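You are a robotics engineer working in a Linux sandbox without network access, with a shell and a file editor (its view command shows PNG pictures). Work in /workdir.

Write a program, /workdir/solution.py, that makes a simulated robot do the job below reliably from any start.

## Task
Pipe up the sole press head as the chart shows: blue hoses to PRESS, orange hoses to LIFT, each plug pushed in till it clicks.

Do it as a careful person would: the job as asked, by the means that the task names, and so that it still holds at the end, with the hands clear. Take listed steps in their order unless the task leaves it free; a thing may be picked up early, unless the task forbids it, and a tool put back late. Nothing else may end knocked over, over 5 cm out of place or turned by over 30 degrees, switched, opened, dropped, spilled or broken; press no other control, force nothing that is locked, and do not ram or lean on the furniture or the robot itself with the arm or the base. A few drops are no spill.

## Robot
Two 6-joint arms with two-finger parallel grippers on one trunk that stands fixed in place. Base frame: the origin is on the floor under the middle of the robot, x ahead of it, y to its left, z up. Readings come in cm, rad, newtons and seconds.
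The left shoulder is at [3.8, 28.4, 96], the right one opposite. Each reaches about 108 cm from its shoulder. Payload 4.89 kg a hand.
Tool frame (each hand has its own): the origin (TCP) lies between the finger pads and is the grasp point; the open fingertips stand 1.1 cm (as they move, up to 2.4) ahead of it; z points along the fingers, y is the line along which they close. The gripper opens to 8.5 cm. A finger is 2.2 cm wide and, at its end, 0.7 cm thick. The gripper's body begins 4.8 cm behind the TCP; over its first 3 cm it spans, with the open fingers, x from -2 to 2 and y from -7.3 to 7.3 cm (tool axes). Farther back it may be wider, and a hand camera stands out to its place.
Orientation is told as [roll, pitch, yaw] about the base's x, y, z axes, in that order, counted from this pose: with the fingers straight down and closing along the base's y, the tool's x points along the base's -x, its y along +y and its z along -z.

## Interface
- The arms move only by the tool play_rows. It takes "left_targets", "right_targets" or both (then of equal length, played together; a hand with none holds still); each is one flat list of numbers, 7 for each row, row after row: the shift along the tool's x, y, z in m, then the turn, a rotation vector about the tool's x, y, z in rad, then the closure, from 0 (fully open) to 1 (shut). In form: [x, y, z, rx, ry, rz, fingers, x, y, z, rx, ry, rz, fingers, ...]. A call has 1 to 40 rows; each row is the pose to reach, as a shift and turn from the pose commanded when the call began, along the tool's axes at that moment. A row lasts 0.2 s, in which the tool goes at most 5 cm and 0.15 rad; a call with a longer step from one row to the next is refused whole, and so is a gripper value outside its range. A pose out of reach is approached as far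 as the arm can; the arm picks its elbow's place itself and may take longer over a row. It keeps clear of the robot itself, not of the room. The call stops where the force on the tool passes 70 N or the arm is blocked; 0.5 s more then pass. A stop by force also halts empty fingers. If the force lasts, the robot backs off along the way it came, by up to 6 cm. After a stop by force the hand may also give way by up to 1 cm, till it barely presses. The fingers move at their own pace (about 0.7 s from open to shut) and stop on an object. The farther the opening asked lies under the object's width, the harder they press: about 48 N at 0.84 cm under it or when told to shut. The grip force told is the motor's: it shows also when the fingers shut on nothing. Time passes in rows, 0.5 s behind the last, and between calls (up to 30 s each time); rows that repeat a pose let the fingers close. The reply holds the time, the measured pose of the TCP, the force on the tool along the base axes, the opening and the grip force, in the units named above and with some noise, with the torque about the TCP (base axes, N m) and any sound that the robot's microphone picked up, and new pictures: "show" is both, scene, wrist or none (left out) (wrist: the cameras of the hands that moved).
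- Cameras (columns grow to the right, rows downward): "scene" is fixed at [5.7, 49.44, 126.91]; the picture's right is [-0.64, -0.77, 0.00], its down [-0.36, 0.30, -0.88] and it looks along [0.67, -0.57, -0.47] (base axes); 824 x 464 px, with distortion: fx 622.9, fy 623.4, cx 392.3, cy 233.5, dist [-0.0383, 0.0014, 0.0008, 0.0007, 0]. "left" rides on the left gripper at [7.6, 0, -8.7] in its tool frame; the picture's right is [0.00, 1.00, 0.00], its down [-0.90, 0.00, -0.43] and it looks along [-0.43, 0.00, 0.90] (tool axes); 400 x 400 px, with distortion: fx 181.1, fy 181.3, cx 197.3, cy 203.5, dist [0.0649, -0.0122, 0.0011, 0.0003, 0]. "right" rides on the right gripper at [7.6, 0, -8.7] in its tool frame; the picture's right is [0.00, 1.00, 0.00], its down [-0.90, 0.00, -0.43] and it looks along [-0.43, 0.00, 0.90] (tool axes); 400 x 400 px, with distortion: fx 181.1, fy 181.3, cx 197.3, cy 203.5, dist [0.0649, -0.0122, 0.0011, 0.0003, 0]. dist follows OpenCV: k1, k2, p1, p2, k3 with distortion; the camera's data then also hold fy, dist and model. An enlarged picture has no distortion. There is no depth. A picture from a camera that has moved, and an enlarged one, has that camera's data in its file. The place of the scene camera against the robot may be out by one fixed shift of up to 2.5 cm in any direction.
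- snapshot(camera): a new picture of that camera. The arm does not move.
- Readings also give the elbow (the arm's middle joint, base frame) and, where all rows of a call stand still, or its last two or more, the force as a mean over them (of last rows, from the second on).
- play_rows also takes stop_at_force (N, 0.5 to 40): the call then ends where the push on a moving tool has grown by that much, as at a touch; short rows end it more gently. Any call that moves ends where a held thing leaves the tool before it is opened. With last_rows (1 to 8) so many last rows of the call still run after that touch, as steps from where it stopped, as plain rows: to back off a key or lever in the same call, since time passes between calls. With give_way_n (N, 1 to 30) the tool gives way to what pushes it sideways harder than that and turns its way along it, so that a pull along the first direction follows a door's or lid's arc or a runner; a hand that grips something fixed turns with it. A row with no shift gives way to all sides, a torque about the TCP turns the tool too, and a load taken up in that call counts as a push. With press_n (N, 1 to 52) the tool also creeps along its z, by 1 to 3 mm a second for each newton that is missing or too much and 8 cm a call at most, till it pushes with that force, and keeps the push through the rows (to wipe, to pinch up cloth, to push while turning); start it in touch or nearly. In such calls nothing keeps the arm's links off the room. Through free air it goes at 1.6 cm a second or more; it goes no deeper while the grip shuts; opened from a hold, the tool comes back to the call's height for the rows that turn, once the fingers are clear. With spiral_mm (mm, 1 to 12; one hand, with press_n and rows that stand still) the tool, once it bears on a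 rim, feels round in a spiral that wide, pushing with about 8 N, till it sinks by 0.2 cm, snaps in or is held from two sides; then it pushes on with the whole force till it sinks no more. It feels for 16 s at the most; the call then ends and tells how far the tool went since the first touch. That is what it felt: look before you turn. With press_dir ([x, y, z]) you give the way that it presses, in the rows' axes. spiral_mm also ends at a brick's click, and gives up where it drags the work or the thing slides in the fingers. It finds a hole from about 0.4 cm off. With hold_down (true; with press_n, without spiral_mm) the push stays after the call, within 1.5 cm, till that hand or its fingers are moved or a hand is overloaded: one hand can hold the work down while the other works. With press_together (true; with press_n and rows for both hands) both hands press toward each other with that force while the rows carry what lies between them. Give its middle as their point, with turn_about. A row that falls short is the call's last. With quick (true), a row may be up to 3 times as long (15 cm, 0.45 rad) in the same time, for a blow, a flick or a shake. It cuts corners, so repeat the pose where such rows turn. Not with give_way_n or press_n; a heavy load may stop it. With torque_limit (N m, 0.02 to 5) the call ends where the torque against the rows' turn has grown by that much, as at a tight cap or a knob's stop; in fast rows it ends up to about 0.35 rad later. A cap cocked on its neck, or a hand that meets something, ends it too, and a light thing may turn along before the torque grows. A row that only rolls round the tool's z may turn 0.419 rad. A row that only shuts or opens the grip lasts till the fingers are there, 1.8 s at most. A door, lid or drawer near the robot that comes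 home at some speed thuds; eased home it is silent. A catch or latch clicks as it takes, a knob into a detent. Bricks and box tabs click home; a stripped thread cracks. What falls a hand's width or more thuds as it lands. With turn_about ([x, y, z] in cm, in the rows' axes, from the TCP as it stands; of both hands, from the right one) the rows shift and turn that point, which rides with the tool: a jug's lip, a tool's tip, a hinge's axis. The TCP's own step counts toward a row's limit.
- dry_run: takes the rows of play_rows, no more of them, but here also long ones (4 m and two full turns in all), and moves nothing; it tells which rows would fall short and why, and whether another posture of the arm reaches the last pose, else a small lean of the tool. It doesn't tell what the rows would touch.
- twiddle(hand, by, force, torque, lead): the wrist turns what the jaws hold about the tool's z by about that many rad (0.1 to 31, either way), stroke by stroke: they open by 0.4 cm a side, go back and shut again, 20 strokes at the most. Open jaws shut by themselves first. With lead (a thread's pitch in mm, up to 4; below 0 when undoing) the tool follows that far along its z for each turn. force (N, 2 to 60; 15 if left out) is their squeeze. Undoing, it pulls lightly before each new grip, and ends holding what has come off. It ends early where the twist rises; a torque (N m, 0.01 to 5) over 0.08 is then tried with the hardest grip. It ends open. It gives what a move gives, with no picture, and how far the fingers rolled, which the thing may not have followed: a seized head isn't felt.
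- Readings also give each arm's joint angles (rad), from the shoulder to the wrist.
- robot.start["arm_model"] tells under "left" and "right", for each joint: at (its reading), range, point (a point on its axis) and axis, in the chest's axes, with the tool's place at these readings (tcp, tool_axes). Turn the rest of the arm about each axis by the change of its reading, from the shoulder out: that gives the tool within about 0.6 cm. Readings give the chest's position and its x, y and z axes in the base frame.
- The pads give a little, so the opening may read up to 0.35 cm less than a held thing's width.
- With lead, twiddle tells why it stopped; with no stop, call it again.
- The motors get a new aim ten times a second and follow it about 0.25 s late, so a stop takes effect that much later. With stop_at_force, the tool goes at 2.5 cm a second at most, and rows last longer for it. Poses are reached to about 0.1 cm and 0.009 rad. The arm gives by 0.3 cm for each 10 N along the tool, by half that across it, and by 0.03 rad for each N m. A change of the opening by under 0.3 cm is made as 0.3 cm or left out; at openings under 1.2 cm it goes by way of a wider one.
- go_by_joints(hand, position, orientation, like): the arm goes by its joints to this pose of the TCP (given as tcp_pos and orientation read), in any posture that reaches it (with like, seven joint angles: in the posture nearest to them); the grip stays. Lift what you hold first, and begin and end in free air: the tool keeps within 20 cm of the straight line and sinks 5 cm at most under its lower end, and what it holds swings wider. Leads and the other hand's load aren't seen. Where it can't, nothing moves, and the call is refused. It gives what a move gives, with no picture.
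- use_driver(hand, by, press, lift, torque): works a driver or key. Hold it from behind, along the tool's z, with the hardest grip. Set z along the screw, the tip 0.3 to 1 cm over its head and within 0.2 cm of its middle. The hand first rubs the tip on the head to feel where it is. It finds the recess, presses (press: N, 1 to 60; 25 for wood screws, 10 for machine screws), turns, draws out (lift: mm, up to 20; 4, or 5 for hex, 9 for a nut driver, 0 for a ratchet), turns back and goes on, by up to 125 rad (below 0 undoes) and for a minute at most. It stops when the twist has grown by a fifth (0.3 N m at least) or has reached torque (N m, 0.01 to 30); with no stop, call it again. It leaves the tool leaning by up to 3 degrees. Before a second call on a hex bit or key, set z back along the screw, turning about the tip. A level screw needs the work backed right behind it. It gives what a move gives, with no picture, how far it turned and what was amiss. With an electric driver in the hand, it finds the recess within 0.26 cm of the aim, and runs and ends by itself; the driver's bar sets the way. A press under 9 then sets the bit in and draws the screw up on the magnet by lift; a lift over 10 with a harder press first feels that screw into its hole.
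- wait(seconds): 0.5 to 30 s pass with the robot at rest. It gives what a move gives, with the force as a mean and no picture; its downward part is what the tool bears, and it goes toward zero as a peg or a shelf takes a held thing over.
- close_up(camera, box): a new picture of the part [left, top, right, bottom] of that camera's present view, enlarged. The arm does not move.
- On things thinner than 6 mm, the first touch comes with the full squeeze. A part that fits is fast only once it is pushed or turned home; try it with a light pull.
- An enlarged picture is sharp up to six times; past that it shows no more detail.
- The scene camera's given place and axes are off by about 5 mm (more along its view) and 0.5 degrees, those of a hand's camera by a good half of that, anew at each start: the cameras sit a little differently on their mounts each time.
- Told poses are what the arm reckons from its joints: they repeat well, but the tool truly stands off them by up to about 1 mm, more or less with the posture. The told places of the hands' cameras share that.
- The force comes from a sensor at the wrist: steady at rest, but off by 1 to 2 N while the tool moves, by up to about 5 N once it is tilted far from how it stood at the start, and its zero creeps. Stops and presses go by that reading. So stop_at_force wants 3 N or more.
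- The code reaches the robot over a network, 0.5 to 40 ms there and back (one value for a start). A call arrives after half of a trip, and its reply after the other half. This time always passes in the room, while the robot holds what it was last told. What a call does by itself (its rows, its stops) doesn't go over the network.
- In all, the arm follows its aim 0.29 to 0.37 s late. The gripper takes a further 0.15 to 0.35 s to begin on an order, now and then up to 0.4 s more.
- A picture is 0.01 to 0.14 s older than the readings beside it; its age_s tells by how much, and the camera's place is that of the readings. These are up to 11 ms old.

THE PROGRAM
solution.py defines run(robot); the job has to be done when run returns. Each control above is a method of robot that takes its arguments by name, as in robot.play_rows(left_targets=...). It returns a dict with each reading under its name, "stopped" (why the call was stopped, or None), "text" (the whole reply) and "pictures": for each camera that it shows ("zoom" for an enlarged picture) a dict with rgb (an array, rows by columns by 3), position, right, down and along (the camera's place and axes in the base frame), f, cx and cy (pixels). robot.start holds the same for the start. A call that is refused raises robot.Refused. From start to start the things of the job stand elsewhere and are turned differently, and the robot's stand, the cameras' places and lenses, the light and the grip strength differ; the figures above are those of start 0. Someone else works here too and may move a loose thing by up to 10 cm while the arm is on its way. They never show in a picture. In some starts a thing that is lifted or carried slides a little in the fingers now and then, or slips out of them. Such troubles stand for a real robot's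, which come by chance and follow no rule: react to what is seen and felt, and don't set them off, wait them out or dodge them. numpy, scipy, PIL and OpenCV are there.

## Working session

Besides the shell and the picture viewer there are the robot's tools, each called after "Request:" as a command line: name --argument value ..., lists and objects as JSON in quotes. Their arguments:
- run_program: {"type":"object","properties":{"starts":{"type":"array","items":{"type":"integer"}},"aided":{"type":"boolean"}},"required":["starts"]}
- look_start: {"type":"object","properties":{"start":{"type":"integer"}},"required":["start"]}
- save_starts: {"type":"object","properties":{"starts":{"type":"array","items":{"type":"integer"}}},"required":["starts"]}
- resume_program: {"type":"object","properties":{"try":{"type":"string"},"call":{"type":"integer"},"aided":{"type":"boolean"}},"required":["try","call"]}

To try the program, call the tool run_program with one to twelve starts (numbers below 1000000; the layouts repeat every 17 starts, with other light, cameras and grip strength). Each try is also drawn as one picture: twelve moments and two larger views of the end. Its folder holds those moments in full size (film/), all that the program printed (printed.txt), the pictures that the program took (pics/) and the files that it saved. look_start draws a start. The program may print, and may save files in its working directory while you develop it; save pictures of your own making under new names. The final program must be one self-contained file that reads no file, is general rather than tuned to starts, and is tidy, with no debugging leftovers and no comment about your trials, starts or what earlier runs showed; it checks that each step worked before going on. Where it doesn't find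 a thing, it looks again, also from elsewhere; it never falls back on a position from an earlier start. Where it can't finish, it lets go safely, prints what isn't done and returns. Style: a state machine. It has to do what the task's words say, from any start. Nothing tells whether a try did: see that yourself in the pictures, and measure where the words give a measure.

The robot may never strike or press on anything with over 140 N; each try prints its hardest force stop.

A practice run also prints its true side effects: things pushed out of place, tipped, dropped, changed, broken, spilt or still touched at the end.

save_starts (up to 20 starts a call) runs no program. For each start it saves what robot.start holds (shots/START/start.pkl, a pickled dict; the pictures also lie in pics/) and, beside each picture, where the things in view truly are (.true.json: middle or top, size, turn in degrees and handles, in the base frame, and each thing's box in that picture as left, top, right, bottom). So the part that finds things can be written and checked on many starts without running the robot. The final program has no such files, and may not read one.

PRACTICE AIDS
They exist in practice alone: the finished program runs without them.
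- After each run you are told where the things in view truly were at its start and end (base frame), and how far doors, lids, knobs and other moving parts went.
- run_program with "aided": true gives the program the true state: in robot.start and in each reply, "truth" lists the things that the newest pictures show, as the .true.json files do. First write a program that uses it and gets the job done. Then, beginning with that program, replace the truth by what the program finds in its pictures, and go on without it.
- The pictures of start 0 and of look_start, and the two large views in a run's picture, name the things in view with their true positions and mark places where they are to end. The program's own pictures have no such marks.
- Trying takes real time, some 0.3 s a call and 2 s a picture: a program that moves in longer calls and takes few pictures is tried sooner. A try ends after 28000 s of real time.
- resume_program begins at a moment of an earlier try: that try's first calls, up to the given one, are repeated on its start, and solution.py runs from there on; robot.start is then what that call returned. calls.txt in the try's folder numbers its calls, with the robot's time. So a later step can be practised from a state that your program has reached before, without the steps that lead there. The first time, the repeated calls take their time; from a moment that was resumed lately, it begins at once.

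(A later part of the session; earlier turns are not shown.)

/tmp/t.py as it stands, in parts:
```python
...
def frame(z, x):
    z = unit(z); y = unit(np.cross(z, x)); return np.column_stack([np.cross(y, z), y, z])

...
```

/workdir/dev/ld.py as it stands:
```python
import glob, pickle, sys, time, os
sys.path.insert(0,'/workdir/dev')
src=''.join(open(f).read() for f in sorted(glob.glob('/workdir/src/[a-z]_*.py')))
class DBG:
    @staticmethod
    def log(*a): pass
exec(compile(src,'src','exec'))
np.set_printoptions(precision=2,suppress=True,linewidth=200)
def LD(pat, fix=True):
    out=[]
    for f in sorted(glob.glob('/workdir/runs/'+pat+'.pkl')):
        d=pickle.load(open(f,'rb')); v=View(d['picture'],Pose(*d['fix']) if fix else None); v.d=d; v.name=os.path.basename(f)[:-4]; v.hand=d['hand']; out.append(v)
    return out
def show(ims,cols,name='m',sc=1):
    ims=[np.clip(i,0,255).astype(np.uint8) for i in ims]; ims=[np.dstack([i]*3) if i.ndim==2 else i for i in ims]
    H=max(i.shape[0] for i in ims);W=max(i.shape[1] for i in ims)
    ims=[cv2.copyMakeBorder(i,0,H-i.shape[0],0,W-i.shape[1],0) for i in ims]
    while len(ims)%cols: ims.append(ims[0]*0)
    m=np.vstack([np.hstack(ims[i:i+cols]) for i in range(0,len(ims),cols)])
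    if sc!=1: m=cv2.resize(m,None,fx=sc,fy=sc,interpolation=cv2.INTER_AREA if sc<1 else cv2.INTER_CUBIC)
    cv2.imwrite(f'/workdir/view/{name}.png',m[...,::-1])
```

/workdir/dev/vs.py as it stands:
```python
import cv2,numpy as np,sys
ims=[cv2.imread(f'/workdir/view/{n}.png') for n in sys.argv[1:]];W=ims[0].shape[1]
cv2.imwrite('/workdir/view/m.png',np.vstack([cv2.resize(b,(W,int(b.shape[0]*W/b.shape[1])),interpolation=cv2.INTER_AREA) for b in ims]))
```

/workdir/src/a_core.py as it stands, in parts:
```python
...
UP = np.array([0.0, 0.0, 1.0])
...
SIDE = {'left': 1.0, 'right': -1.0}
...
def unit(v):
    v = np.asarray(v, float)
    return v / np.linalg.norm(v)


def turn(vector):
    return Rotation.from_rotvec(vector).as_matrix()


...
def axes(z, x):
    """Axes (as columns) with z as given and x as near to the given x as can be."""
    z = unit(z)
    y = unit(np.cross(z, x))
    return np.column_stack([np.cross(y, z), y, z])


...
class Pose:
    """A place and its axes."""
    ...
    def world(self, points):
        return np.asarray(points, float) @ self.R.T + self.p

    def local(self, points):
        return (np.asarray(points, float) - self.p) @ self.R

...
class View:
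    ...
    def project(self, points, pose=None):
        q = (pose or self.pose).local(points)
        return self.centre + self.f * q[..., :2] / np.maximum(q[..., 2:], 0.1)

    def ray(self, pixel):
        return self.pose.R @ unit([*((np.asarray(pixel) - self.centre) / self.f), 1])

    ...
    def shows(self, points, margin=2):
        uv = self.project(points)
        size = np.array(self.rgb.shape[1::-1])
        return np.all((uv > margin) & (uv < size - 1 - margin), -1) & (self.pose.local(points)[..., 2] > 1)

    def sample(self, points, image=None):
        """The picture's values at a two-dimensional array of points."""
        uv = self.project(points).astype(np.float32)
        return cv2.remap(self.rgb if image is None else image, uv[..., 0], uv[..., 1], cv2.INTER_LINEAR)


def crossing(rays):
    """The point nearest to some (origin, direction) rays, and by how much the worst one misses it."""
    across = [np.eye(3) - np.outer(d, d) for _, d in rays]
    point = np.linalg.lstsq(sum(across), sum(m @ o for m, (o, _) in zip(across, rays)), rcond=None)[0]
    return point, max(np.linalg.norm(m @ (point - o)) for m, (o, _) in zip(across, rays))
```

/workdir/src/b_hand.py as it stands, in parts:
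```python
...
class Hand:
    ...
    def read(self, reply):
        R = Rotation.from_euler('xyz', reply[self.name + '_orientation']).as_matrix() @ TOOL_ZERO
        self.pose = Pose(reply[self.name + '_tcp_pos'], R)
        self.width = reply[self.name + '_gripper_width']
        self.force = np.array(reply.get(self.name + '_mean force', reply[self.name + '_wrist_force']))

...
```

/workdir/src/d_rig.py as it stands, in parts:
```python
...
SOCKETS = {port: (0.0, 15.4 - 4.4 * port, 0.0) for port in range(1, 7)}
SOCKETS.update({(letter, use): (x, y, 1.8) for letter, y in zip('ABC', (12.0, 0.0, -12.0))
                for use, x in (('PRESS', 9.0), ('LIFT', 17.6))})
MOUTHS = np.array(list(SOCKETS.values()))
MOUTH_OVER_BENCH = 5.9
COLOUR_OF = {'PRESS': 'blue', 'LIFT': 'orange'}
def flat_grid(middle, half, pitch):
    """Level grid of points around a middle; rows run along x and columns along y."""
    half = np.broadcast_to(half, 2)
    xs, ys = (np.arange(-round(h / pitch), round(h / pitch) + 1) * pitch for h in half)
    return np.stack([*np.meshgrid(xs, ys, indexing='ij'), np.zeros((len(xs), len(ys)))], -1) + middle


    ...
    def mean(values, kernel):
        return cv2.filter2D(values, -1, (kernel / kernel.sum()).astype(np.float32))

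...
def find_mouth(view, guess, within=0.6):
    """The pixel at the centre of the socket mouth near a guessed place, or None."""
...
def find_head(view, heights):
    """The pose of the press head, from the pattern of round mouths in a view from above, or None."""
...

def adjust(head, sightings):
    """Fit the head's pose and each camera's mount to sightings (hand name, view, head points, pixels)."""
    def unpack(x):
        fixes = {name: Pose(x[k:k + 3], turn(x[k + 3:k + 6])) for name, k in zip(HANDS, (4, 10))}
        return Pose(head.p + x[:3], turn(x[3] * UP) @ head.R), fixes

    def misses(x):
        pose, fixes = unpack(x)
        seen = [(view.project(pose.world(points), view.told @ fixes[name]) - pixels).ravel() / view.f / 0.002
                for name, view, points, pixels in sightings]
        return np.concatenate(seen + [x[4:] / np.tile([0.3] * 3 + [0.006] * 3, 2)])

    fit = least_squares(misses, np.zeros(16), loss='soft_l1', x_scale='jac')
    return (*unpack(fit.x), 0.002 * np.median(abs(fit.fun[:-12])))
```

```bash
cd /workdir/dev; cat > t2.py <<'E'
from ld import *
D=[]
for s in (0,2,9,14):
    V=[v for v in LD(f'007_start{s}/d/*') if any(k in v.name for k in('top','front','side'))]
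    h=find_head(V[0],np.arange(74,87,1.0))
    for within in (1.0,0.5):
        S=[]
        for v in V:
            px=[find_mouth(v,p,within) for p in h.world(MOUTHS)]
            ok=[i for i,p in enumerate(px) if p is not None]
            S.append((v.hand,v,MOUTHS[ok],np.array([px[i] for i in ok]))); v.ok=ok
        h,fx,e=adjust(h,S)
        for v in V: v.pose=v.told@fx[v.hand]
    D.append((h,S))
def lay(g): return np.array([(0,g[0]*(3.5-p),0) for p in range(1,7)]+[(x,y*g[1],g[4]) for y in(1,0,-1) for x in (g[2],g[3])])
for usef,split in((0,0),(1,0),(0,1)):
  def res(x):
    M=lay(x[:5]);out=[]
    for k,(h,S) in enumerate(D):
        y=x[5+22*k:27+22*k]; H=Pose(h.p+y[:3],turn(y[3]*UP)@h.R); H2=Pose(H.p+split*y[18:21],turn(split*y[21]*UP)@H.R)
        for n,v,_,px in S:
            o=4 if n=='left' else 10; F=Pose(y[o:o+3],turn(y[o+3:o+6])); fs=1+usef*y[16+(n=='right')]
            out.append((((v.project((H if n=='left' else H2).world(M[v.ok]),v.told@F)-v.centre)*fs+v.centre)-px).ravel()/v.f/0.001)
        out.append(y[4:16]/np.tile([.3]*3+[.006]*3,2)); out.append(y[16:18]/.02); out.append(y[18:22]/[.2,.2,.2,.004])
    return np.concatenate(out)
  r=least_squares(res,np.r_[4.4,12,9,17.6,1.7,np.zeros(88)],loss='soft_l1',x_scale='jac')
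  print(r.x[:5].round(3).tolist(),np.median(abs(r.fun)))
  for k,(h,S) in enumerate(D):
    y=r.x[5+22*k:27+22*k]; print(h.p+y[:3],y[4:7],np.degrees(y[7:10]),y[10:13],np.degrees(y[13:16]),y[16:18]*100,y[18:21])
E
python3 t2.py
```

```text
[4.419, 12.065, 9.037, 17.577, 1.62] 0.4133644284498661
[68.52 -0.08 80.19] [-0.08  0.43  0.16] [-0.25  0.21  0.23] [ 0.09 -0.04  0.31] [ 0.07 -0.04 -0.45] [-0. -0.] [-0. -0.  0.]
[68.41 -5.02 80.17] [-0.25  0.34 -0.15] [-0.03 -0.13 -0.05] [ 0.28 -0.35 -0.05] [-0.3  -0.19  0.14] [0. 0.] [-0.  0.  0.]
[68.41 -4.88 80.1 ] [ 0.04 -0.01 -0.02] [-0.1  -0.54  0.71] [0.27 0.   0.16] [-0.28 -0.57  0.26] [0. 0.] [ 0. -0. -0.]
[73.4  -0.01 80.1 ] [-0.   -0.13 -0.27] [-0.5  -0.11  0.07] [ 0.18 -0.05  0.11] [-0.45  0.01 -0.14] [0. 0.] [0. 0. 0.]
[4.413, 12.043, 9.025, 17.549, 1.616] 0.39215429701853255
[68.53 -0.07 80.19] [-0.07  0.41  0.12] [-0.25  0.19  0.24] [ 0.09 -0.07  0.21] [ 0.04 -0.04 -0.44] [0.41 0.62] [0. 0. 0.]
[68.43 -5.04 80.17] [-0.27  0.29 -0.4 ] [-0.12 -0.11 -0.13] [ 0.24 -0.34 -0.02] [-0.28 -0.11  0.08] [1.25 0.06] [-0. -0.  0.]
[68.43 -4.87 80.07] [ 0.02 -0.01  0.18] [-0.04 -0.52  0.75] [ 0.29 -0.03  0.2 ] [-0.28 -0.61  0.29] [-0.59  0.13] [-0. -0. -0.]
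[73.4  -0.01 80.08] [-0.01 -0.15 -0.25] [-0.49 -0.1   0.06] [ 0.19 -0.07  0.24] [-0.42  0.01 -0.15] [ 0.17 -0.27] [0. 0. 0.]
[4.418, 12.055, 9.031, 17.563, 1.615] 0.27764787907764177
[68.48  0.01 80.19] [0.06 0.39 0.18] [-0.26 -0.1   0.46] [0.06 0.05 0.33] [ 0.19 -0.06 -0.41] [-0. -0.] [ 0.08 -0.12  0.05]
[68.57 -5.08 80.16] [-0.35  0.46 -0.04] [ 0.17  0.29 -0.52] [ 0.13 -0.24 -0.14] [-0.24  0.11 -0.09] [-0.  0.] [-0.15 -0.04  0.13]
[68.41 -4.97 80.  ] [-0.1  -0.14  0.04] [-0.2  -0.4   0.68] [ 0.26 -0.04  0.2 ] [-0.31 -0.5   0.18] [0. 0.] [0.01 0.09 0.07]
[73.42 -0.   80.07] [-0.02 -0.1  -0.21] [-0.42 -0.04 -0.02] [ 0.13 -0.02  0.08] [-0.45  0.1  -0.23] [-0. -0.] [-0.03 -0.04  0.09]
```

```bash
cd /workdir/src; python3 - <<'E'
s=open('d_rig.py').read()
s=s.replace("(x, y, 1.8)","(x, y, 1.6)").replace("17.6","17.5").replace("MOUTH_OVER_BENCH = 5.9","MOUTH_OVER_BENCH = 6.1")
i=s.index("def adjust")
s=s[:i]+'''def adjust(head, sightings):
    """Fit the head's pose and one camera's mount to its sightings (view, points of the head, pixels)."""
    def unpack(x):
        return Pose(head.p + x[:3], turn(x[3] * UP) @ head.R), Pose(x[4:7], turn(x[7:]))

    def misses(x):
        pose, fix = unpack(x)
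        seen = [(view.project(pose.world(points), view.told @ fix) - pixels).ravel() / view.f / 0.0015
                for view, points, pixels in sightings]
        return np.concatenate(seen + [x[4:7] / 0.25, x[7:] / 0.005])

    fit = least_squares(misses, np.zeros(10), loss='soft_l1', x_scale='jac')
    return (*unpack(fit.x), 0.0015 * np.median(abs(fit.fun[:-6])))

'''
open('d_rig.py','w').write(s)
E
cd ../dev; cat > t3.py <<'E'
from ld import *
ims=[]
for s in (0,2,9,14):
  for v in LD(f'007_start{s}/d/*top*'):
    r,g,b=np.moveaxis(cv2.GaussianBlur(v.rgb,(0,0),.7),-1,0); m=v.rgb.max(-1)+15
    ims+=[np.dstack([np.clip((r-g)/m,0,1)*400,np.clip((b-2*g+r)/m,0,1)*500,np.clip((b-g)/m,0,1)*400])]
    h=find_head(v,np.arange(78,83,1.0))
    def c(p): return v.sample(h.world(np.array([[p]],float)))[0,0].astype(int).tolist()
    print(s,v.hand,'plate',c([12,6,-5.1]),c([12,-6,-5.1]),'blue',c([9.6,0,1.6]),'or',c([18.1,0,1.6]),'table',c([14,21,-6]),'cyl',c([9,-1.8,-0.4]))
  for v in LD(f'007_start{s}/d/*table*')[::2]:
    r,g,b=np.moveaxis(v.rgb,-1,0); m=v.rgb.max(-1)+15
    o=(r-g)/m; bl=np.minimum((b-g)/m,(b-2*g+r)/m+.2)
    print('   or',np.median(v.rgb[o>.3],0),np.percentile(o[o>.25],[20,50,80]),'bl',np.median(v.rgb[bl>.4],0),np.percentile(bl[bl>.35],[20,50,80]))
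    ims+=[np.dstack([np.clip(o,0,1)*400,0*o,np.clip(bl,0,1)*400])]
show(ims,4,sc=.7)
E
python3 t3.py
```

```text
0 left plate [26, 61, 115] [27, 41, 71] blue [35, 66, 155] or [154, 91, 61] table [180, 178, 165] cyl [72, 74, 86]
0 right plate [39, 81, 153] [33, 75, 145] blue [53, 94, 209] or [179, 113, 90] table [156, 159, 149] cyl [85, 93, 109]
   or [193. 111.  57.] [0.32 0.39 0.42] bl [ 52.  92. 193.] [0.36 0.37 0.46]
   or [178. 104.  52.] [0.31 0.37 0.41] bl [ 54.  90. 193.] [0.36 0.37 0.44]
2 left plate [11, 32, 58] [26, 39, 64] blue [35, 64, 141] or [146, 88, 61] table [182, 177, 157] cyl [75, 78, 83]
2 right plate [43, 89, 160] [41, 87, 156] blue [62, 101, 211] or [150, 87, 60] table [185, 174, 156] cyl [96, 97, 108]
   or [223. 133.  60.] [0.32 0.38 0.41] bl [ 52.  87. 183.] [0.42 0.47 0.49]
   or [180. 101.  53.] [0.32 0.39 0.43] bl [ 51.  79. 169.] [0.36 0.37 0.42]
9 left plate [14, 39, 75] [32, 52, 86] blue [42, 78, 178] or [161, 101, 79] table [200, 203, 193] cyl [89, 96, 110]
9 right plate [41, 86, 156] [36, 82, 154] blue [61, 99, 210] or [164, 97, 67] table [176, 170, 157] cyl [88, 92, 104]
   or [215. 131.  61.] [0.31 0.36 0.38] bl [ 52.  87. 194.] [0.36 0.37 0.49]
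   or [212. 122.  67.] [0.32 0.38 0.41] bl [ 58.  93. 197.] [0.36 0.37 0.4 ]
14 left plate [10, 33, 64] [18, 31, 52] blue [27, 52, 120] or [178, 112, 67] table [140, 142, 132] cyl [52, 57, 64]
14 right plate [38, 86, 163] [34, 82, 158] blue [53, 95, 212] or [208, 133, 89] table [167, 169, 155] cyl [82, 90, 101]
   or [145.  85.  41.] [0.31 0.37 0.4 ] bl [ 39.  72. 153.] [0.36 0.37 0.5 ]
   or [190. 112.  57.] [0.32 0.37 0.41] bl [ 55.  90. 188.] [0.36 0.37 0.42]
```

View /workdir/view/m.png

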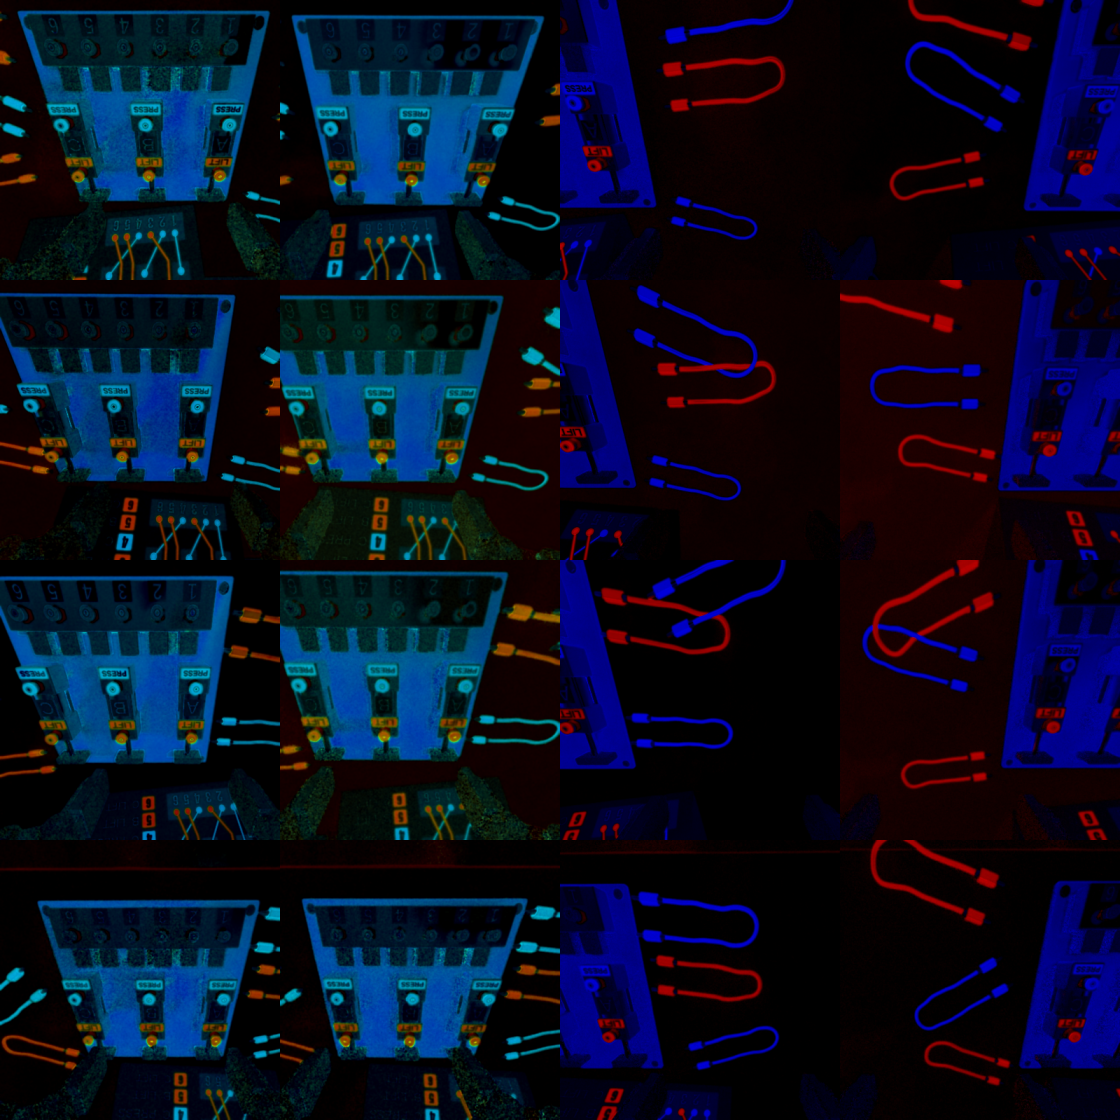

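```bash
cd /workdir/src; cat > e_see.py <<'E'

# ---------------------------------------------------------------- seeing colours and the chart

def tint(rgb, colour):
    """How much of a hose colour each pixel has, in grey levels."""
    r, g, b = np.moveaxis(rgb, -1, 0)
    return np.minimum(r - g, 1.5 * (g - b)) if colour == 'orange' else b - np.maximum(r, g)


def purity(rgb, colour):
    """The tint as a share of the brightness: about 0.4 on a hose and under 0.15 on the bench."""
    return tint(rgb, colour) / (rgb.max(-1) + 15)


def colour_mask(rgb, colour, least=0.22):
    return (purity(cv2.GaussianBlur(rgb, (0, 0), 0.7), colour) > least).astype(np.uint8)


def disc(diameter):
    size = max(3, int(diameter) | 1)
    return cv2.getStructuringElement(cv2.MORPH_ELLIPSE, (size, size))


def blobs(mask, least=4):
    """The pixels (column, row) of each connected part of a mask."""
    count, labels, stats, _ = cv2.connectedComponentsWithStats(mask)
    found = []
    for i in range(1, count):
        x, y, w, h, area = stats[i]
        if area >= least:
            found.append(np.argwhere(labels[y:y + h, x:x + w] == i)[:, ::-1] + np.array([x, y], float))
    return found


def long_axis(points):
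    """The direction in which points spread most, and their spreads from least to most."""
    values, vectors = np.linalg.eigh(np.cov(points.T))
    return vectors[:, -1], np.sqrt(np.maximum(values, 1e-9))

E
cd ../dev; cat > t4.py <<'E'
from ld import *
ims=[]
for s in (0,2,9,14):
    V=LD(f'007_start{s}/d/*chart*')
    C=[]
    for v in V:
        c=[]
        for col in ('blue','orange'):
            m=ndimage.binary_fill_holes(colour_mask(v.rgb,col)).astype(np.uint8)
            m=cv2.morphologyEx(m,cv2.MORPH_OPEN,disc(7))
            c+=[(col,b.mean(0),len(b)) for b in blobs(m,30)]
        C.append(c)
    P=[]
    for a in C[0]:
        for b in C[1]:
            if a[0]==b[0]:
                p,e=crossing([(V[0].pose.p,V[0].ray(a[1])),(V[1].pose.p,V[1].ray(b[1]))])
                if e<.35 and 88<p[0]<112 and a[2]>200 and b[2]>200 and .5<a[2]/b[2]<2: P.append(p); print(s,a[0],p,round(e,2),a[2],b[2])
    if s in(0,14): ims+=[v.rgb[::-1,::-1] for v in V]
show(ims,4)
E
python3 t4.py
```

```text
0 blue [91.04 15.12 76.18] 0.3 823 419
0 blue [106.11 -15.72  84.61] 0.31 510 530
0 orange [102.04 -16.09  77.9 ] 0.29 534 538
0 orange [104.05 -15.9   81.25] 0.3 501 490
2 blue [ 88.17 -11.22  77.32] 0.11 8523 9473
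2 blue [95.98 17.37 74.24] 0.13 315 343
2 blue [107.17  -6.47  83.42] 0.25 536 526
2 blue [111.17  -6.88  90.63] 0.27 461 449
2 orange [103.2   -6.04  76.17] 0.21 602 540
2 orange [105.19  -6.27  79.78] 0.23 555 506
2 orange [109.28  -6.67  86.96] 0.26 470 421
9 blue [91.   15.53 74.28] 0.11 517 337
9 blue [111.93  -1.3   84.13] 0.12 420 418
9 orange [ 98.69 -26.48  74.63] 0.22 303 320
9 orange [107.76  -1.87  77.33] 0.14 415 405
14 blue [88.58 -6.1  78.42] 0.04 10957 11127
14 blue [88.49  5.96 78.43] 0.16 11098 11064
14 blue [111.35   6.14  83.82] 0.04 435 425
14 orange [91.14 -0.02 81.01] 0.14 264 230
14 orange [90.83 12.03 81.32] 0.13 259 242
14 orange [ 91.29 -12.22  80.85] 0.12 252 267
14 orange [100.64 -21.29  73.98] 0.14 281 252
14 orange [107.33   6.4   76.85] 0.07 425 407
```

View /workdir/view/m.png

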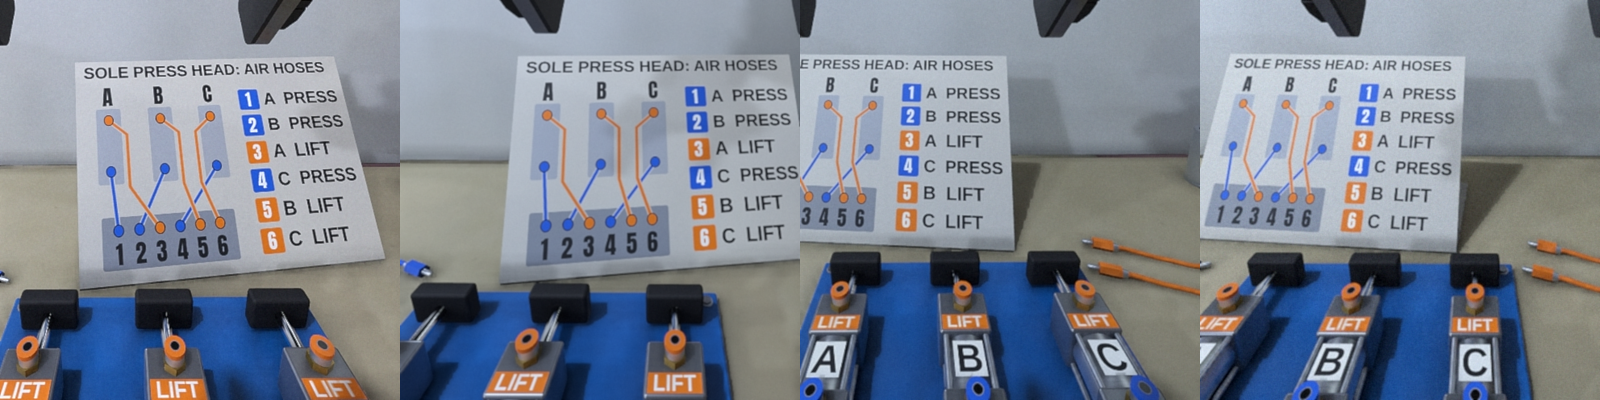

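```bash
cd /workdir/src; cat >> e_see.py <<'E'

def find_tiles(view):
    """Pixels and colours of the chart's column of six numbered tiles, top one first, or None."""
    spots = []
    for colour in COLOUR_OF.values():
        mask = cv2.morphologyEx(colour_mask(view.rgb, colour), cv2.MORPH_CLOSE, disc(3))
        for blob in blobs(mask, 40):
            hull = cv2.convexHull(blob.astype(np.float32))
            moments = cv2.moments(hull)
            spread = long_axis(blob)[1]
            if moments['m00'] > 50 and spread[1] < 2 * spread[0]:
                spots.append((np.array([moments['m10'], moments['m01']]) / moments['m00'], moments['m00'], colour))
    best, best_size = None, 0
    for first, second in itertools.permutations(spots, 2):
        column, step = [first, second], second[0] - first[0]
        if not 1.0 < np.linalg.norm(step) / math.sqrt(first[1]) < 1.8:
            continue
        while len(column) < 6:
            near = min(spots, key=lambda spot: np.linalg.norm(spot[0] - column[-1][0] - step))
            if np.linalg.norm(near[0] - column[-1][0] - step) > 0.2 * np.linalg.norm(step):
                break
            step = near[0] - column[-1][0]
            column.append(near)
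        sizes = [spot[1] for spot in column]
        falls = view.ray(first[0])[2] - view.ray(column[-1][0])[2] > 0.1
        if len(column) == 6 and falls and max(sizes) < 2.2 * min(sizes) and sum(sizes) > best_size:
            best, best_size = column, sum(sizes)
    return best and [(pixel, colour) for pixel, _, colour in best]


def locate_chart(sightings):
    """From two (view, tiles): the chart's pose (at the top tile; x right, y down) and the tiles' pitch."""
    found = [crossing([(view.pose.p, view.ray(tiles[i][0])) for view, tiles in sightings]) for i in range(6)]
    if max(miss for _, miss in found) > 0.6:
        return None
    step, top = np.polyfit(range(6), [point for point, _ in found], 1)
    right = unit(np.cross(UP, step * [1, 1, 0]) * -1)
    return Pose(top, np.column_stack([right, unit(step), np.cross(right, unit(step))])), np.linalg.norm(step)


def read_letter(view, chart, pitch, row):
    """The letter beside a tile, told by its holes: none in a C, one in an A and two in a B."""
    across, down = np.meshgrid(np.arange(0.35, 1.5, 0.01), np.arange(-0.45, 0.45, 0.01) + row)
    grey = view.sample(chart.world(np.stack([across, down, 0 * down], -1) * pitch)).max(-1)
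    grey = cv2.GaussianBlur(grey, (0, 0), 1.0)
    ink = (grey < (np.percentile(grey, 3) + np.percentile(grey, 70)) / 2).astype(np.uint8)
    letters = [blob for blob in blobs(ink, 150) if blob[:, 0].min() > 0 and 25 < np.ptp(blob[:, 1]) < 65]
    if not letters:
        return None
    blob = min(letters, key=lambda b: b[:, 0].min()).astype(int)
    letter = np.zeros_like(ink)
    letter[blob[:, 1], blob[:, 0]] = 1
    holes = blobs((ndimage.binary_fill_holes(letter) & (letter == 0)).astype(np.uint8), 8)
    return {0: 'C', 1: 'A', 2: 'B'}.get(len(holes))

E
cat > f_plug.py <<'E'

# ---------------------------------------------------------------- seeing hoses and plugs

# A plug's pose is the middle of its hexagonal body, with z toward the tip of its stem.
HALF_BODY, PLUG_RADIUS, STEM, TUBE = 1.3, 0.808, 1.4, 0.6
PLUG_CORNERS = np.array([[PLUG_RADIUS * math.cos(k * math.pi / 3), PLUG_RADIUS * math.sin(k * math.pi / 3), z]
                         for z in (-HALF_BODY, HALF_BODY) for k in range(6)])
TIP = np.array([0, 0, HALF_BODY + STEM])


def plug_blobs(view, colour, near):
    """Patches of a hose colour that are as thick and as large as a plug near a place: (pixel, direction)."""
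    scale = view.scale(near)
    mask = cv2.morphologyEx(colour_mask(view.rgb, colour), cv2.MORPH_OPEN, disc(0.85 * scale))
    return [(blob.mean(0), long_axis(blob)[0]) for blob in blobs(mask, 1.5 * scale ** 2) if len(blob) < 12 * scale ** 2]


def outline_edges(view, colour, plug, reach):
    """Where the picture has the edge of the colour near the plug's outline.

    Gives the corner numbers at both ends of each sampled side, the pixels found, and the share found.
    """
    corners = view.project(plug.world(PLUG_CORNERS))
    hull = cv2.convexHull(corners.astype(np.float32), returnPoints=False).ravel()
    scale = view.scale(plug.p)
    sides, starts, normals = [], [], []
    for a, b in zip(hull, np.roll(hull, -1)):
        along = corners[b] - corners[a]
        count = round(np.linalg.norm(along) / scale / 0.15)
        for k in range(count):
            normal = unit([along[1], -along[0]])
            sides.append((a, b))
            starts.append(corners[a] + along * (k + 0.5) / count)
            normals.append(normal * np.sign(normal @ (corners[a] - corners.mean(0))))
    sides, starts, normals = np.array(sides), np.array(starts), np.array(normals)
    pitch, width = 0.02, 6
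    offsets = np.arange(-round(reach / pitch) - 2 * width, round(reach / pitch) + 2 * width + 1) * pitch * scale
    uv = (starts[:, None] + normals[:, None] * offsets[:, None]).astype(np.float32)
    rgb = cv2.remap(view.rgb, uv[..., 0], uv[..., 1], cv2.INTER_LINEAR)
    fall = -ndimage.gaussian_filter1d(tint(rgb, colour), width / 2, axis=1, order=1)
    pure = ndimage.uniform_filter1d(purity(rgb, colour), width, axis=1)
    inside, outside = pure[:, :-4 * width + 3 * 0 or None], pure[:, 4 * width:]
    inside, outside = pure[:, width // 2:-7 * width // 2], pure[:, 7 * width // 2:-width // 2]
    fall = fall[:, 2 * width:-2 * width] * ((inside > 0.2) & (outside < 0.6 * inside))
    best = fall.argmax(1)
    good = (fall.max(1) > 0.8) & (best > 0) & (best < fall.shape[1] - 1)
    pixels = starts + normals * offsets[best + 2 * width, None]
    return sides[good], pixels[good], len(good)


def fit_plug(views, colour, guess):
    """Fit the plug's outline to several views; gives its pose and the worst view's share of matched outline."""
    plug = guess
    for reach in (0.6, 0.4, 0.2, 0.12):
        edges = [outline_edges(view, colour, plug, reach) for view in views]
        if min(len(pixels) for _, pixels, _ in edges) < 8:
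            return plug, 0.0
        start = plug

        def posed(x):
            return Pose(start.p + x[:3], start.R @ turn(x[3:]))

        def misses(x):
            found = []
            for view, (sides, pixels, _) in zip(views, edges):
                corners = view.project(posed(x).world(PLUG_CORNERS))
                along, off = corners[sides[:, 1]] - corners[sides[:, 0]], pixels - corners[sides[:, 0]]
                found.append((along[:, 0] * off[:, 1] - along[:, 1] * off[:, 0])
                             / np.linalg.norm(along, axis=1) / view.scale(start.p))
            return found

        x = least_squares(lambda x: np.concatenate(misses(x) + [0.05 * x]), np.zeros(6),
                          loss='cauchy', f_scale=reach / 3, max_nfev=15).x
        plug = posed(x)
    return plug, min(np.sum(abs(miss) < 0.08) / total for miss, (_, _, total) in zip(misses(x), edges))


def find_plugs(views, colour, near, within):
    """The plugs around a place that two views agree on, with stems downward: (pose, share of outline matched)."""
    found = []
    for pair in itertools.product(*(plug_blobs(view, colour, near) for view in views[:2])):
        middle, miss = crossing([(view.pose.p, view.ray(pixel)) for view, (pixel, _) in zip(views, pair)])
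        if miss > 0.4 or np.linalg.norm(middle - near) > within:
            continue
        planes = [np.cross(view.ray(pixel), view.ray(pixel + way)) for view, (pixel, way) in zip(views, pair)]
        axis = unit(np.cross(*planes))
        fits = [fit_plug(views, colour, Pose(middle, axes(z, [1, 0.1, 0]))) for z in (-np.sign(axis[2]) * axis, -UP)]
        plug, match = max(fits, key=lambda fit: fit[1])
        if match > 0.45:
            found.append((plug, match))
    return found


class Spot:
    """A place on a lying hose where it could be taken.

    `way` runs along the hose toward its longer part, which is `length` long from here.
    """

    def __init__(self, colour, place, way, thick, length, covered):
        self.colour, self.place, self.way = colour, place, way
        self.thick, self.length, self.covered = thick, length, covered


def walk_along(mask, start):
    """Steps from a pixel to every pixel of a mask, along the mask (-1 where it doesn't lead)."""
    steps = np.full(mask.shape, -1)
    front = np.zeros_like(mask)
    front[start] = 1
    shapes = (disc(3), np.ones((3, 3), np.uint8))
    for count in itertools.count():
        if not front.any():
            return steps
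        steps[front > 0] = count
        front = cv2.dilate(front, shapes[count % 2]) & mask & (steps < 0)


class Bench:
    """A view laid flat on the bench top, with the hoses that lie there."""

    PITCH = 0.1

    def __init__(self, view, middle, half, hidden):
        self.grid = flat_grid(middle + 0.45 * UP, half, self.PITCH)
        self.top = middle[2]
        self.rgb = view.sample(self.grid)
        self.seen = view.shows(self.grid) & ~hidden(view, self.grid)
        self.masks = {colour: colour_mask(self.rgb, colour) & self.seen for colour in COLOUR_OF.values()}
        self.taken = sum(self.masks.values()) > 0

    def place(self, pixel):
        return self.grid[0, 0] + self.PITCH * np.array([pixel[1], pixel[0], 0])

    def spots(self, colour):
        """Places to take the hoses of a colour."""
        cm = 1 / self.PITCH
        mask = self.masks[colour]
        thick = cv2.morphologyEx(mask, cv2.MORPH_OPEN, disc(1.1 * cm))
        plugs = [blob for blob in blobs(thick, 2.6 * cm * cm) if len(blob) < 8 * cm * cm]
        bodies = np.zeros_like(mask)
        for blob in plugs:
            bodies[tuple(blob.astype(int).T[::-1])] = 1
        found = []
        for tube in blobs(mask & ~cv2.dilate(bodies, disc(0.7 * cm)), 0.6 * cm * cm):
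            ends = []
            for blob in plugs:
                off = tube - blob.mean(0)
                distance = np.linalg.norm(off, axis=1)
                stub = off[distance < distance.min() + 0.8 * cm].mean(0)
                if distance.min() < 2.9 * cm and abs(unit(stub) @ long_axis(blob)[0]) > 0.88:
                    ends.append((blob.mean(0), unit(stub), tube[distance.argmin()]))
            if ends:
                found += self.spots_on(colour, tube, ends)
        return found

    def spots_on(self, colour, tube, ends):
        """Places to take one stretch of tube, or the plugs at its ends (middle, way to the tube, its start)."""
        cm = 1 / self.PITCH
        corner = tube.min(0)
        index = tuple((tube - corner).astype(int).T[::-1])
        mask = np.zeros(np.ptp(tube, axis=0).astype(int)[::-1] + 1, np.uint8)
        mask[index] = 1
        along = walk_along(mask, tuple((ends[0][2] - corner).astype(int)[::-1]))[index] / cm
        whole = len(ends) == 2 and 24 < along.max() < 40
        length = along.max() if whole else 32.0
        found = [Spot(colour, self.place(middle) + 0.25 * UP, np.array([way[1], way[0], 0]), True, length + 2, not whole)
                 for middle, way, _ in ends]
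        for s in np.arange(2.5, along.max() - 2, 1.5):
            before, here, after = (tube[abs(along - s - d) < 0.4] for d in (-1, 0, 1))
            if len(here) < 0.9 * cm * cm and long_axis(here)[1][1] < 0.4 * cm:
                way = unit(after.mean(0) - before.mean(0)) * (1 if s < length / 2 else -1)
                found.append(Spot(colour, self.place(here.mean(0)) - 0.15 * UP, np.array([way[1], way[0], 0]),
                                  False, max(s, length - s), not whole))
        return found

    def room(self, spot):
        """How far to both sides of a spot the bench is bare for the fingers, from its middle."""
        aside = np.cross(UP, spot.way)
        own = 1.2 if spot.thick else 0.75
        for distance in np.arange(own, 3.5, 0.1):
            points = spot.place + np.array([s * distance * aside + t * spot.way
                                            for s in (-1, 1) for t in np.arange(-1.3, 1.31, 0.1)])
            i, j = np.round((points - self.grid[0, 0])[:, :2] / self.PITCH).astype(int).T
            inside = (i >= 0) & (j >= 0) & (i < self.taken.shape[0]) & (j < self.taken.shape[1])
            if not inside.all() or self.taken[i, j].any():
                return distance
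        return 3.5

E
sed -i '/inside, outside = pure\[:, :-4/d' f_plug.py
cat > g_world.py <<'E'

# ---------------------------------------------------------------- keeping clear

# Boxes (low corner, high corner) in the head's frame: the plate, the manifold and the cylinders.
HEAD_BOXES = [((-4.9, -17.2, -6.1), (25.6, 17.2, -5.0)), ((-3.7, -14.2, -6.1), (4.6, 14.2, 0.0))] + [
    ((6.0, y - 2.4, -6.1), (24.5, y + 2.4, 1.6)) for y in (-12, 0, 12)]
# The card around its top tile, in tile pitches, with the prop behind it.
CHART_BOX = ((-6.3, -1.9, 0.0), (3.9, 6.0, 2.0))
FINGERTIP = 2.35


def hand_balls(opening):
    """Balls (x, y, z, radius) in the tool frame that cover a hand, its camera and its wrist."""
    w = opening / 2
    balls = [(x, s * (w + 0.35), z, 0.55) for s in (-1, 1) for x in (-0.6, 0.6) for z in (1.8, 0.8, -0.3)]
    balls += [ball for s in (-1, 1) for ball in ((0, s * (w + 1.2), -2.2, 1.5), (0, s * (w + 2.2), -4.5, 2.0),
                                                 (0, s * 4, -7.5, 2.6))]
    balls += [(0, 0, -7, 2.5), (0, 0, -10, 4), (0, 0, -14, 4.2), (0, 0, -19, 4.5), (0, 0, -24, 6),
              (8.3, 0, -10, 2.7), (5, 0, -12.5, 2), (-5.2, 0, -12.5, 2.8)]
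    return np.array(balls, float)


def box_distance(points, box):
    low, high = np.array(box)
    beyond = np.maximum(low - points, points - high)
    return np.linalg.norm(np.maximum(beyond, 0), axis=-1) + np.minimum(beyond.max(-1), 0)


def behind_box(eye, points, box):
    """Which points a box hides from an eye, or holds; all in the box's frame."""
    with np.errstate(divide='ignore', invalid='ignore'):
        low, high = ((np.array(corner) - eye) / (points - eye) for corner in box)
    enter, leave = np.minimum(low, high).max(-1), np.maximum(low, high).min(-1)
    return (enter < leave) & (enter < 1) & (leave > 0)


class World:
    """The fixed things: the press head, the bench under it and the chart."""

    def __init__(self, head):
        self.head = head
        self.bench = head.p[2] - MOUTH_OVER_BENCH
        self.solids = [(head, box) for box in HEAD_BOXES]

    def add_chart(self, chart, pitch):
        self.solids.append((chart, np.array(CHART_BOX) * pitch))

    def at(self, x, y, height):
        """A place given along the head's axes and over the bench."""
        return self.head.world([x, y, height - MOUTH_OVER_BENCH])

    def hidden(self, view, points):
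        """Which points a hand's camera can't see, for its own fingers or for the fixed things."""
        seen = view.pose.local(points)
        hidden = (seen[..., 1] > 0.12 * seen[..., 2]) & (abs(seen[..., 0]) > 0.24 * seen[..., 2])
        hidden |= seen[..., 1] > 0.6 * seen[..., 2]
        for pose, box in self.solids:
            hidden |= behind_box(pose.local(view.pose.p), pose.local(points), np.array(box) + [[-0.3], [0.3]])
        return hidden

    def clearance(self, pose, opening):
        """The gap between a hand and the fixed things; the fingers may come down on the bench."""
        balls = hand_balls(opening)
        points, radius = pose.world(balls[:, :3]), balls[:, 3]
        gaps = [box_distance(solid.local(points), box) - radius for solid, box in self.solids]
        return min(np.min(gaps), np.min((points[:, 2] - radius - self.bench)[radius > 1]))

E
cd ../dev; cat > t5.py <<'E'
from ld import *
ims=[];ch=[]
for s in (0,2,9,14):
    V=LD(f'007_start{s}/d/*chart*')
    T=[(v,find_tiles(v)) for v in V]
    c,p=locate_chart(T); print(s,c.p,c.R[:,1],p,[t[1][0] for t in T[0][1]],[[read_letter(v,c,p,r) for r in range(6)] for v in V])
    a,d=np.meshgrid(np.arange(-7,4.5,.03),np.arange(-2.5,6.5,.03)); im=V[s==14].sample(c.world(np.stack([a,d,0*d],-1)*p)).copy()
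    cv2.rectangle(im,(int((CHART_BOX[0][0]+7)/.03),int((CHART_BOX[0][1]+2.5)/.03)),(int((CHART_BOX[1][0]+7)/.03),int((CHART_BOX[1][1]+2.5)/.03)),(255,0,0)); ch.append(im)
    W=World(find_head(LD(f'007_start{s}/d/*top*')[0],[80.1])); W.add_chart(c,p)
    for v in LD(f'007_start{s}/d/*table*')[::2]:
        t=time.time()
        B=Bench(v,W.at(15,SIDE[v.hand]*33,0),(24,20),W.hidden); im=B.rgb*(.5+.5*B.seen[...,None])
        for col in B.masks:
            for sp in B.spots(col):
                q=((sp.place-B.grid[0,0])/.1)[1::-1]; r=B.room(sp)
                cv2.line(im,tuple(q.astype(int)),tuple((q+sp.way[1::-1]*(20 if sp.thick else 8)).astype(int)),(255,0,0) if sp.covered else (0,255,0),1)
                cv2.circle(im,tuple(q.astype(int)),2,(255,255,255) if r>2.4 else (0,0,0),-1)
                if sp.thick: cv2.putText(im,f'{sp.length:.0f}',tuple((q+[0,-10]).astype(int)),0,.4,(0,0,0))
        ims.append(im)
print(time.time()-t)
show(ims,4); show(ch,4,'m2')
E
python3 t5.py; python3 vs.py m m2
```

```text
0 [112.32 -15.16  94.75] [-0.52 -0.05 -0.85] 3.9587537745750816 ['b', 'b', 'o', 'b', 'o', 'o'] [['C', None, None, 'C', 'C', None], ['C', None, None, None, 'C', None]]
2 [113.1   -7.11  94.23] [-0.48  0.05 -0.88] 4.121015065601085 ['b', 'b', 'o', 'b', 'o', 'o'] [['C', None, None, 'C', 'C', None], ['C', 'C', None, None, 'C', None]]
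9 [117.94  -0.42  94.46] [-0.51 -0.07 -0.86] 3.995307304613516 ['b', 'b', 'o', 'b', 'o', 'o'] [['C', None, None, None, 'C', None], ['A', None, None, 'C', 'C', None]]
14 [117.66   5.77  94.15] [-0.51  0.03 -0.86] 4.033636482538682 ['b', 'b', 'o', 'b', 'o', 'o'] [['C', None, None, 'C', 'C', None], ['C', None, None, 'C', 'C', None]]
0.23868775367736816
```

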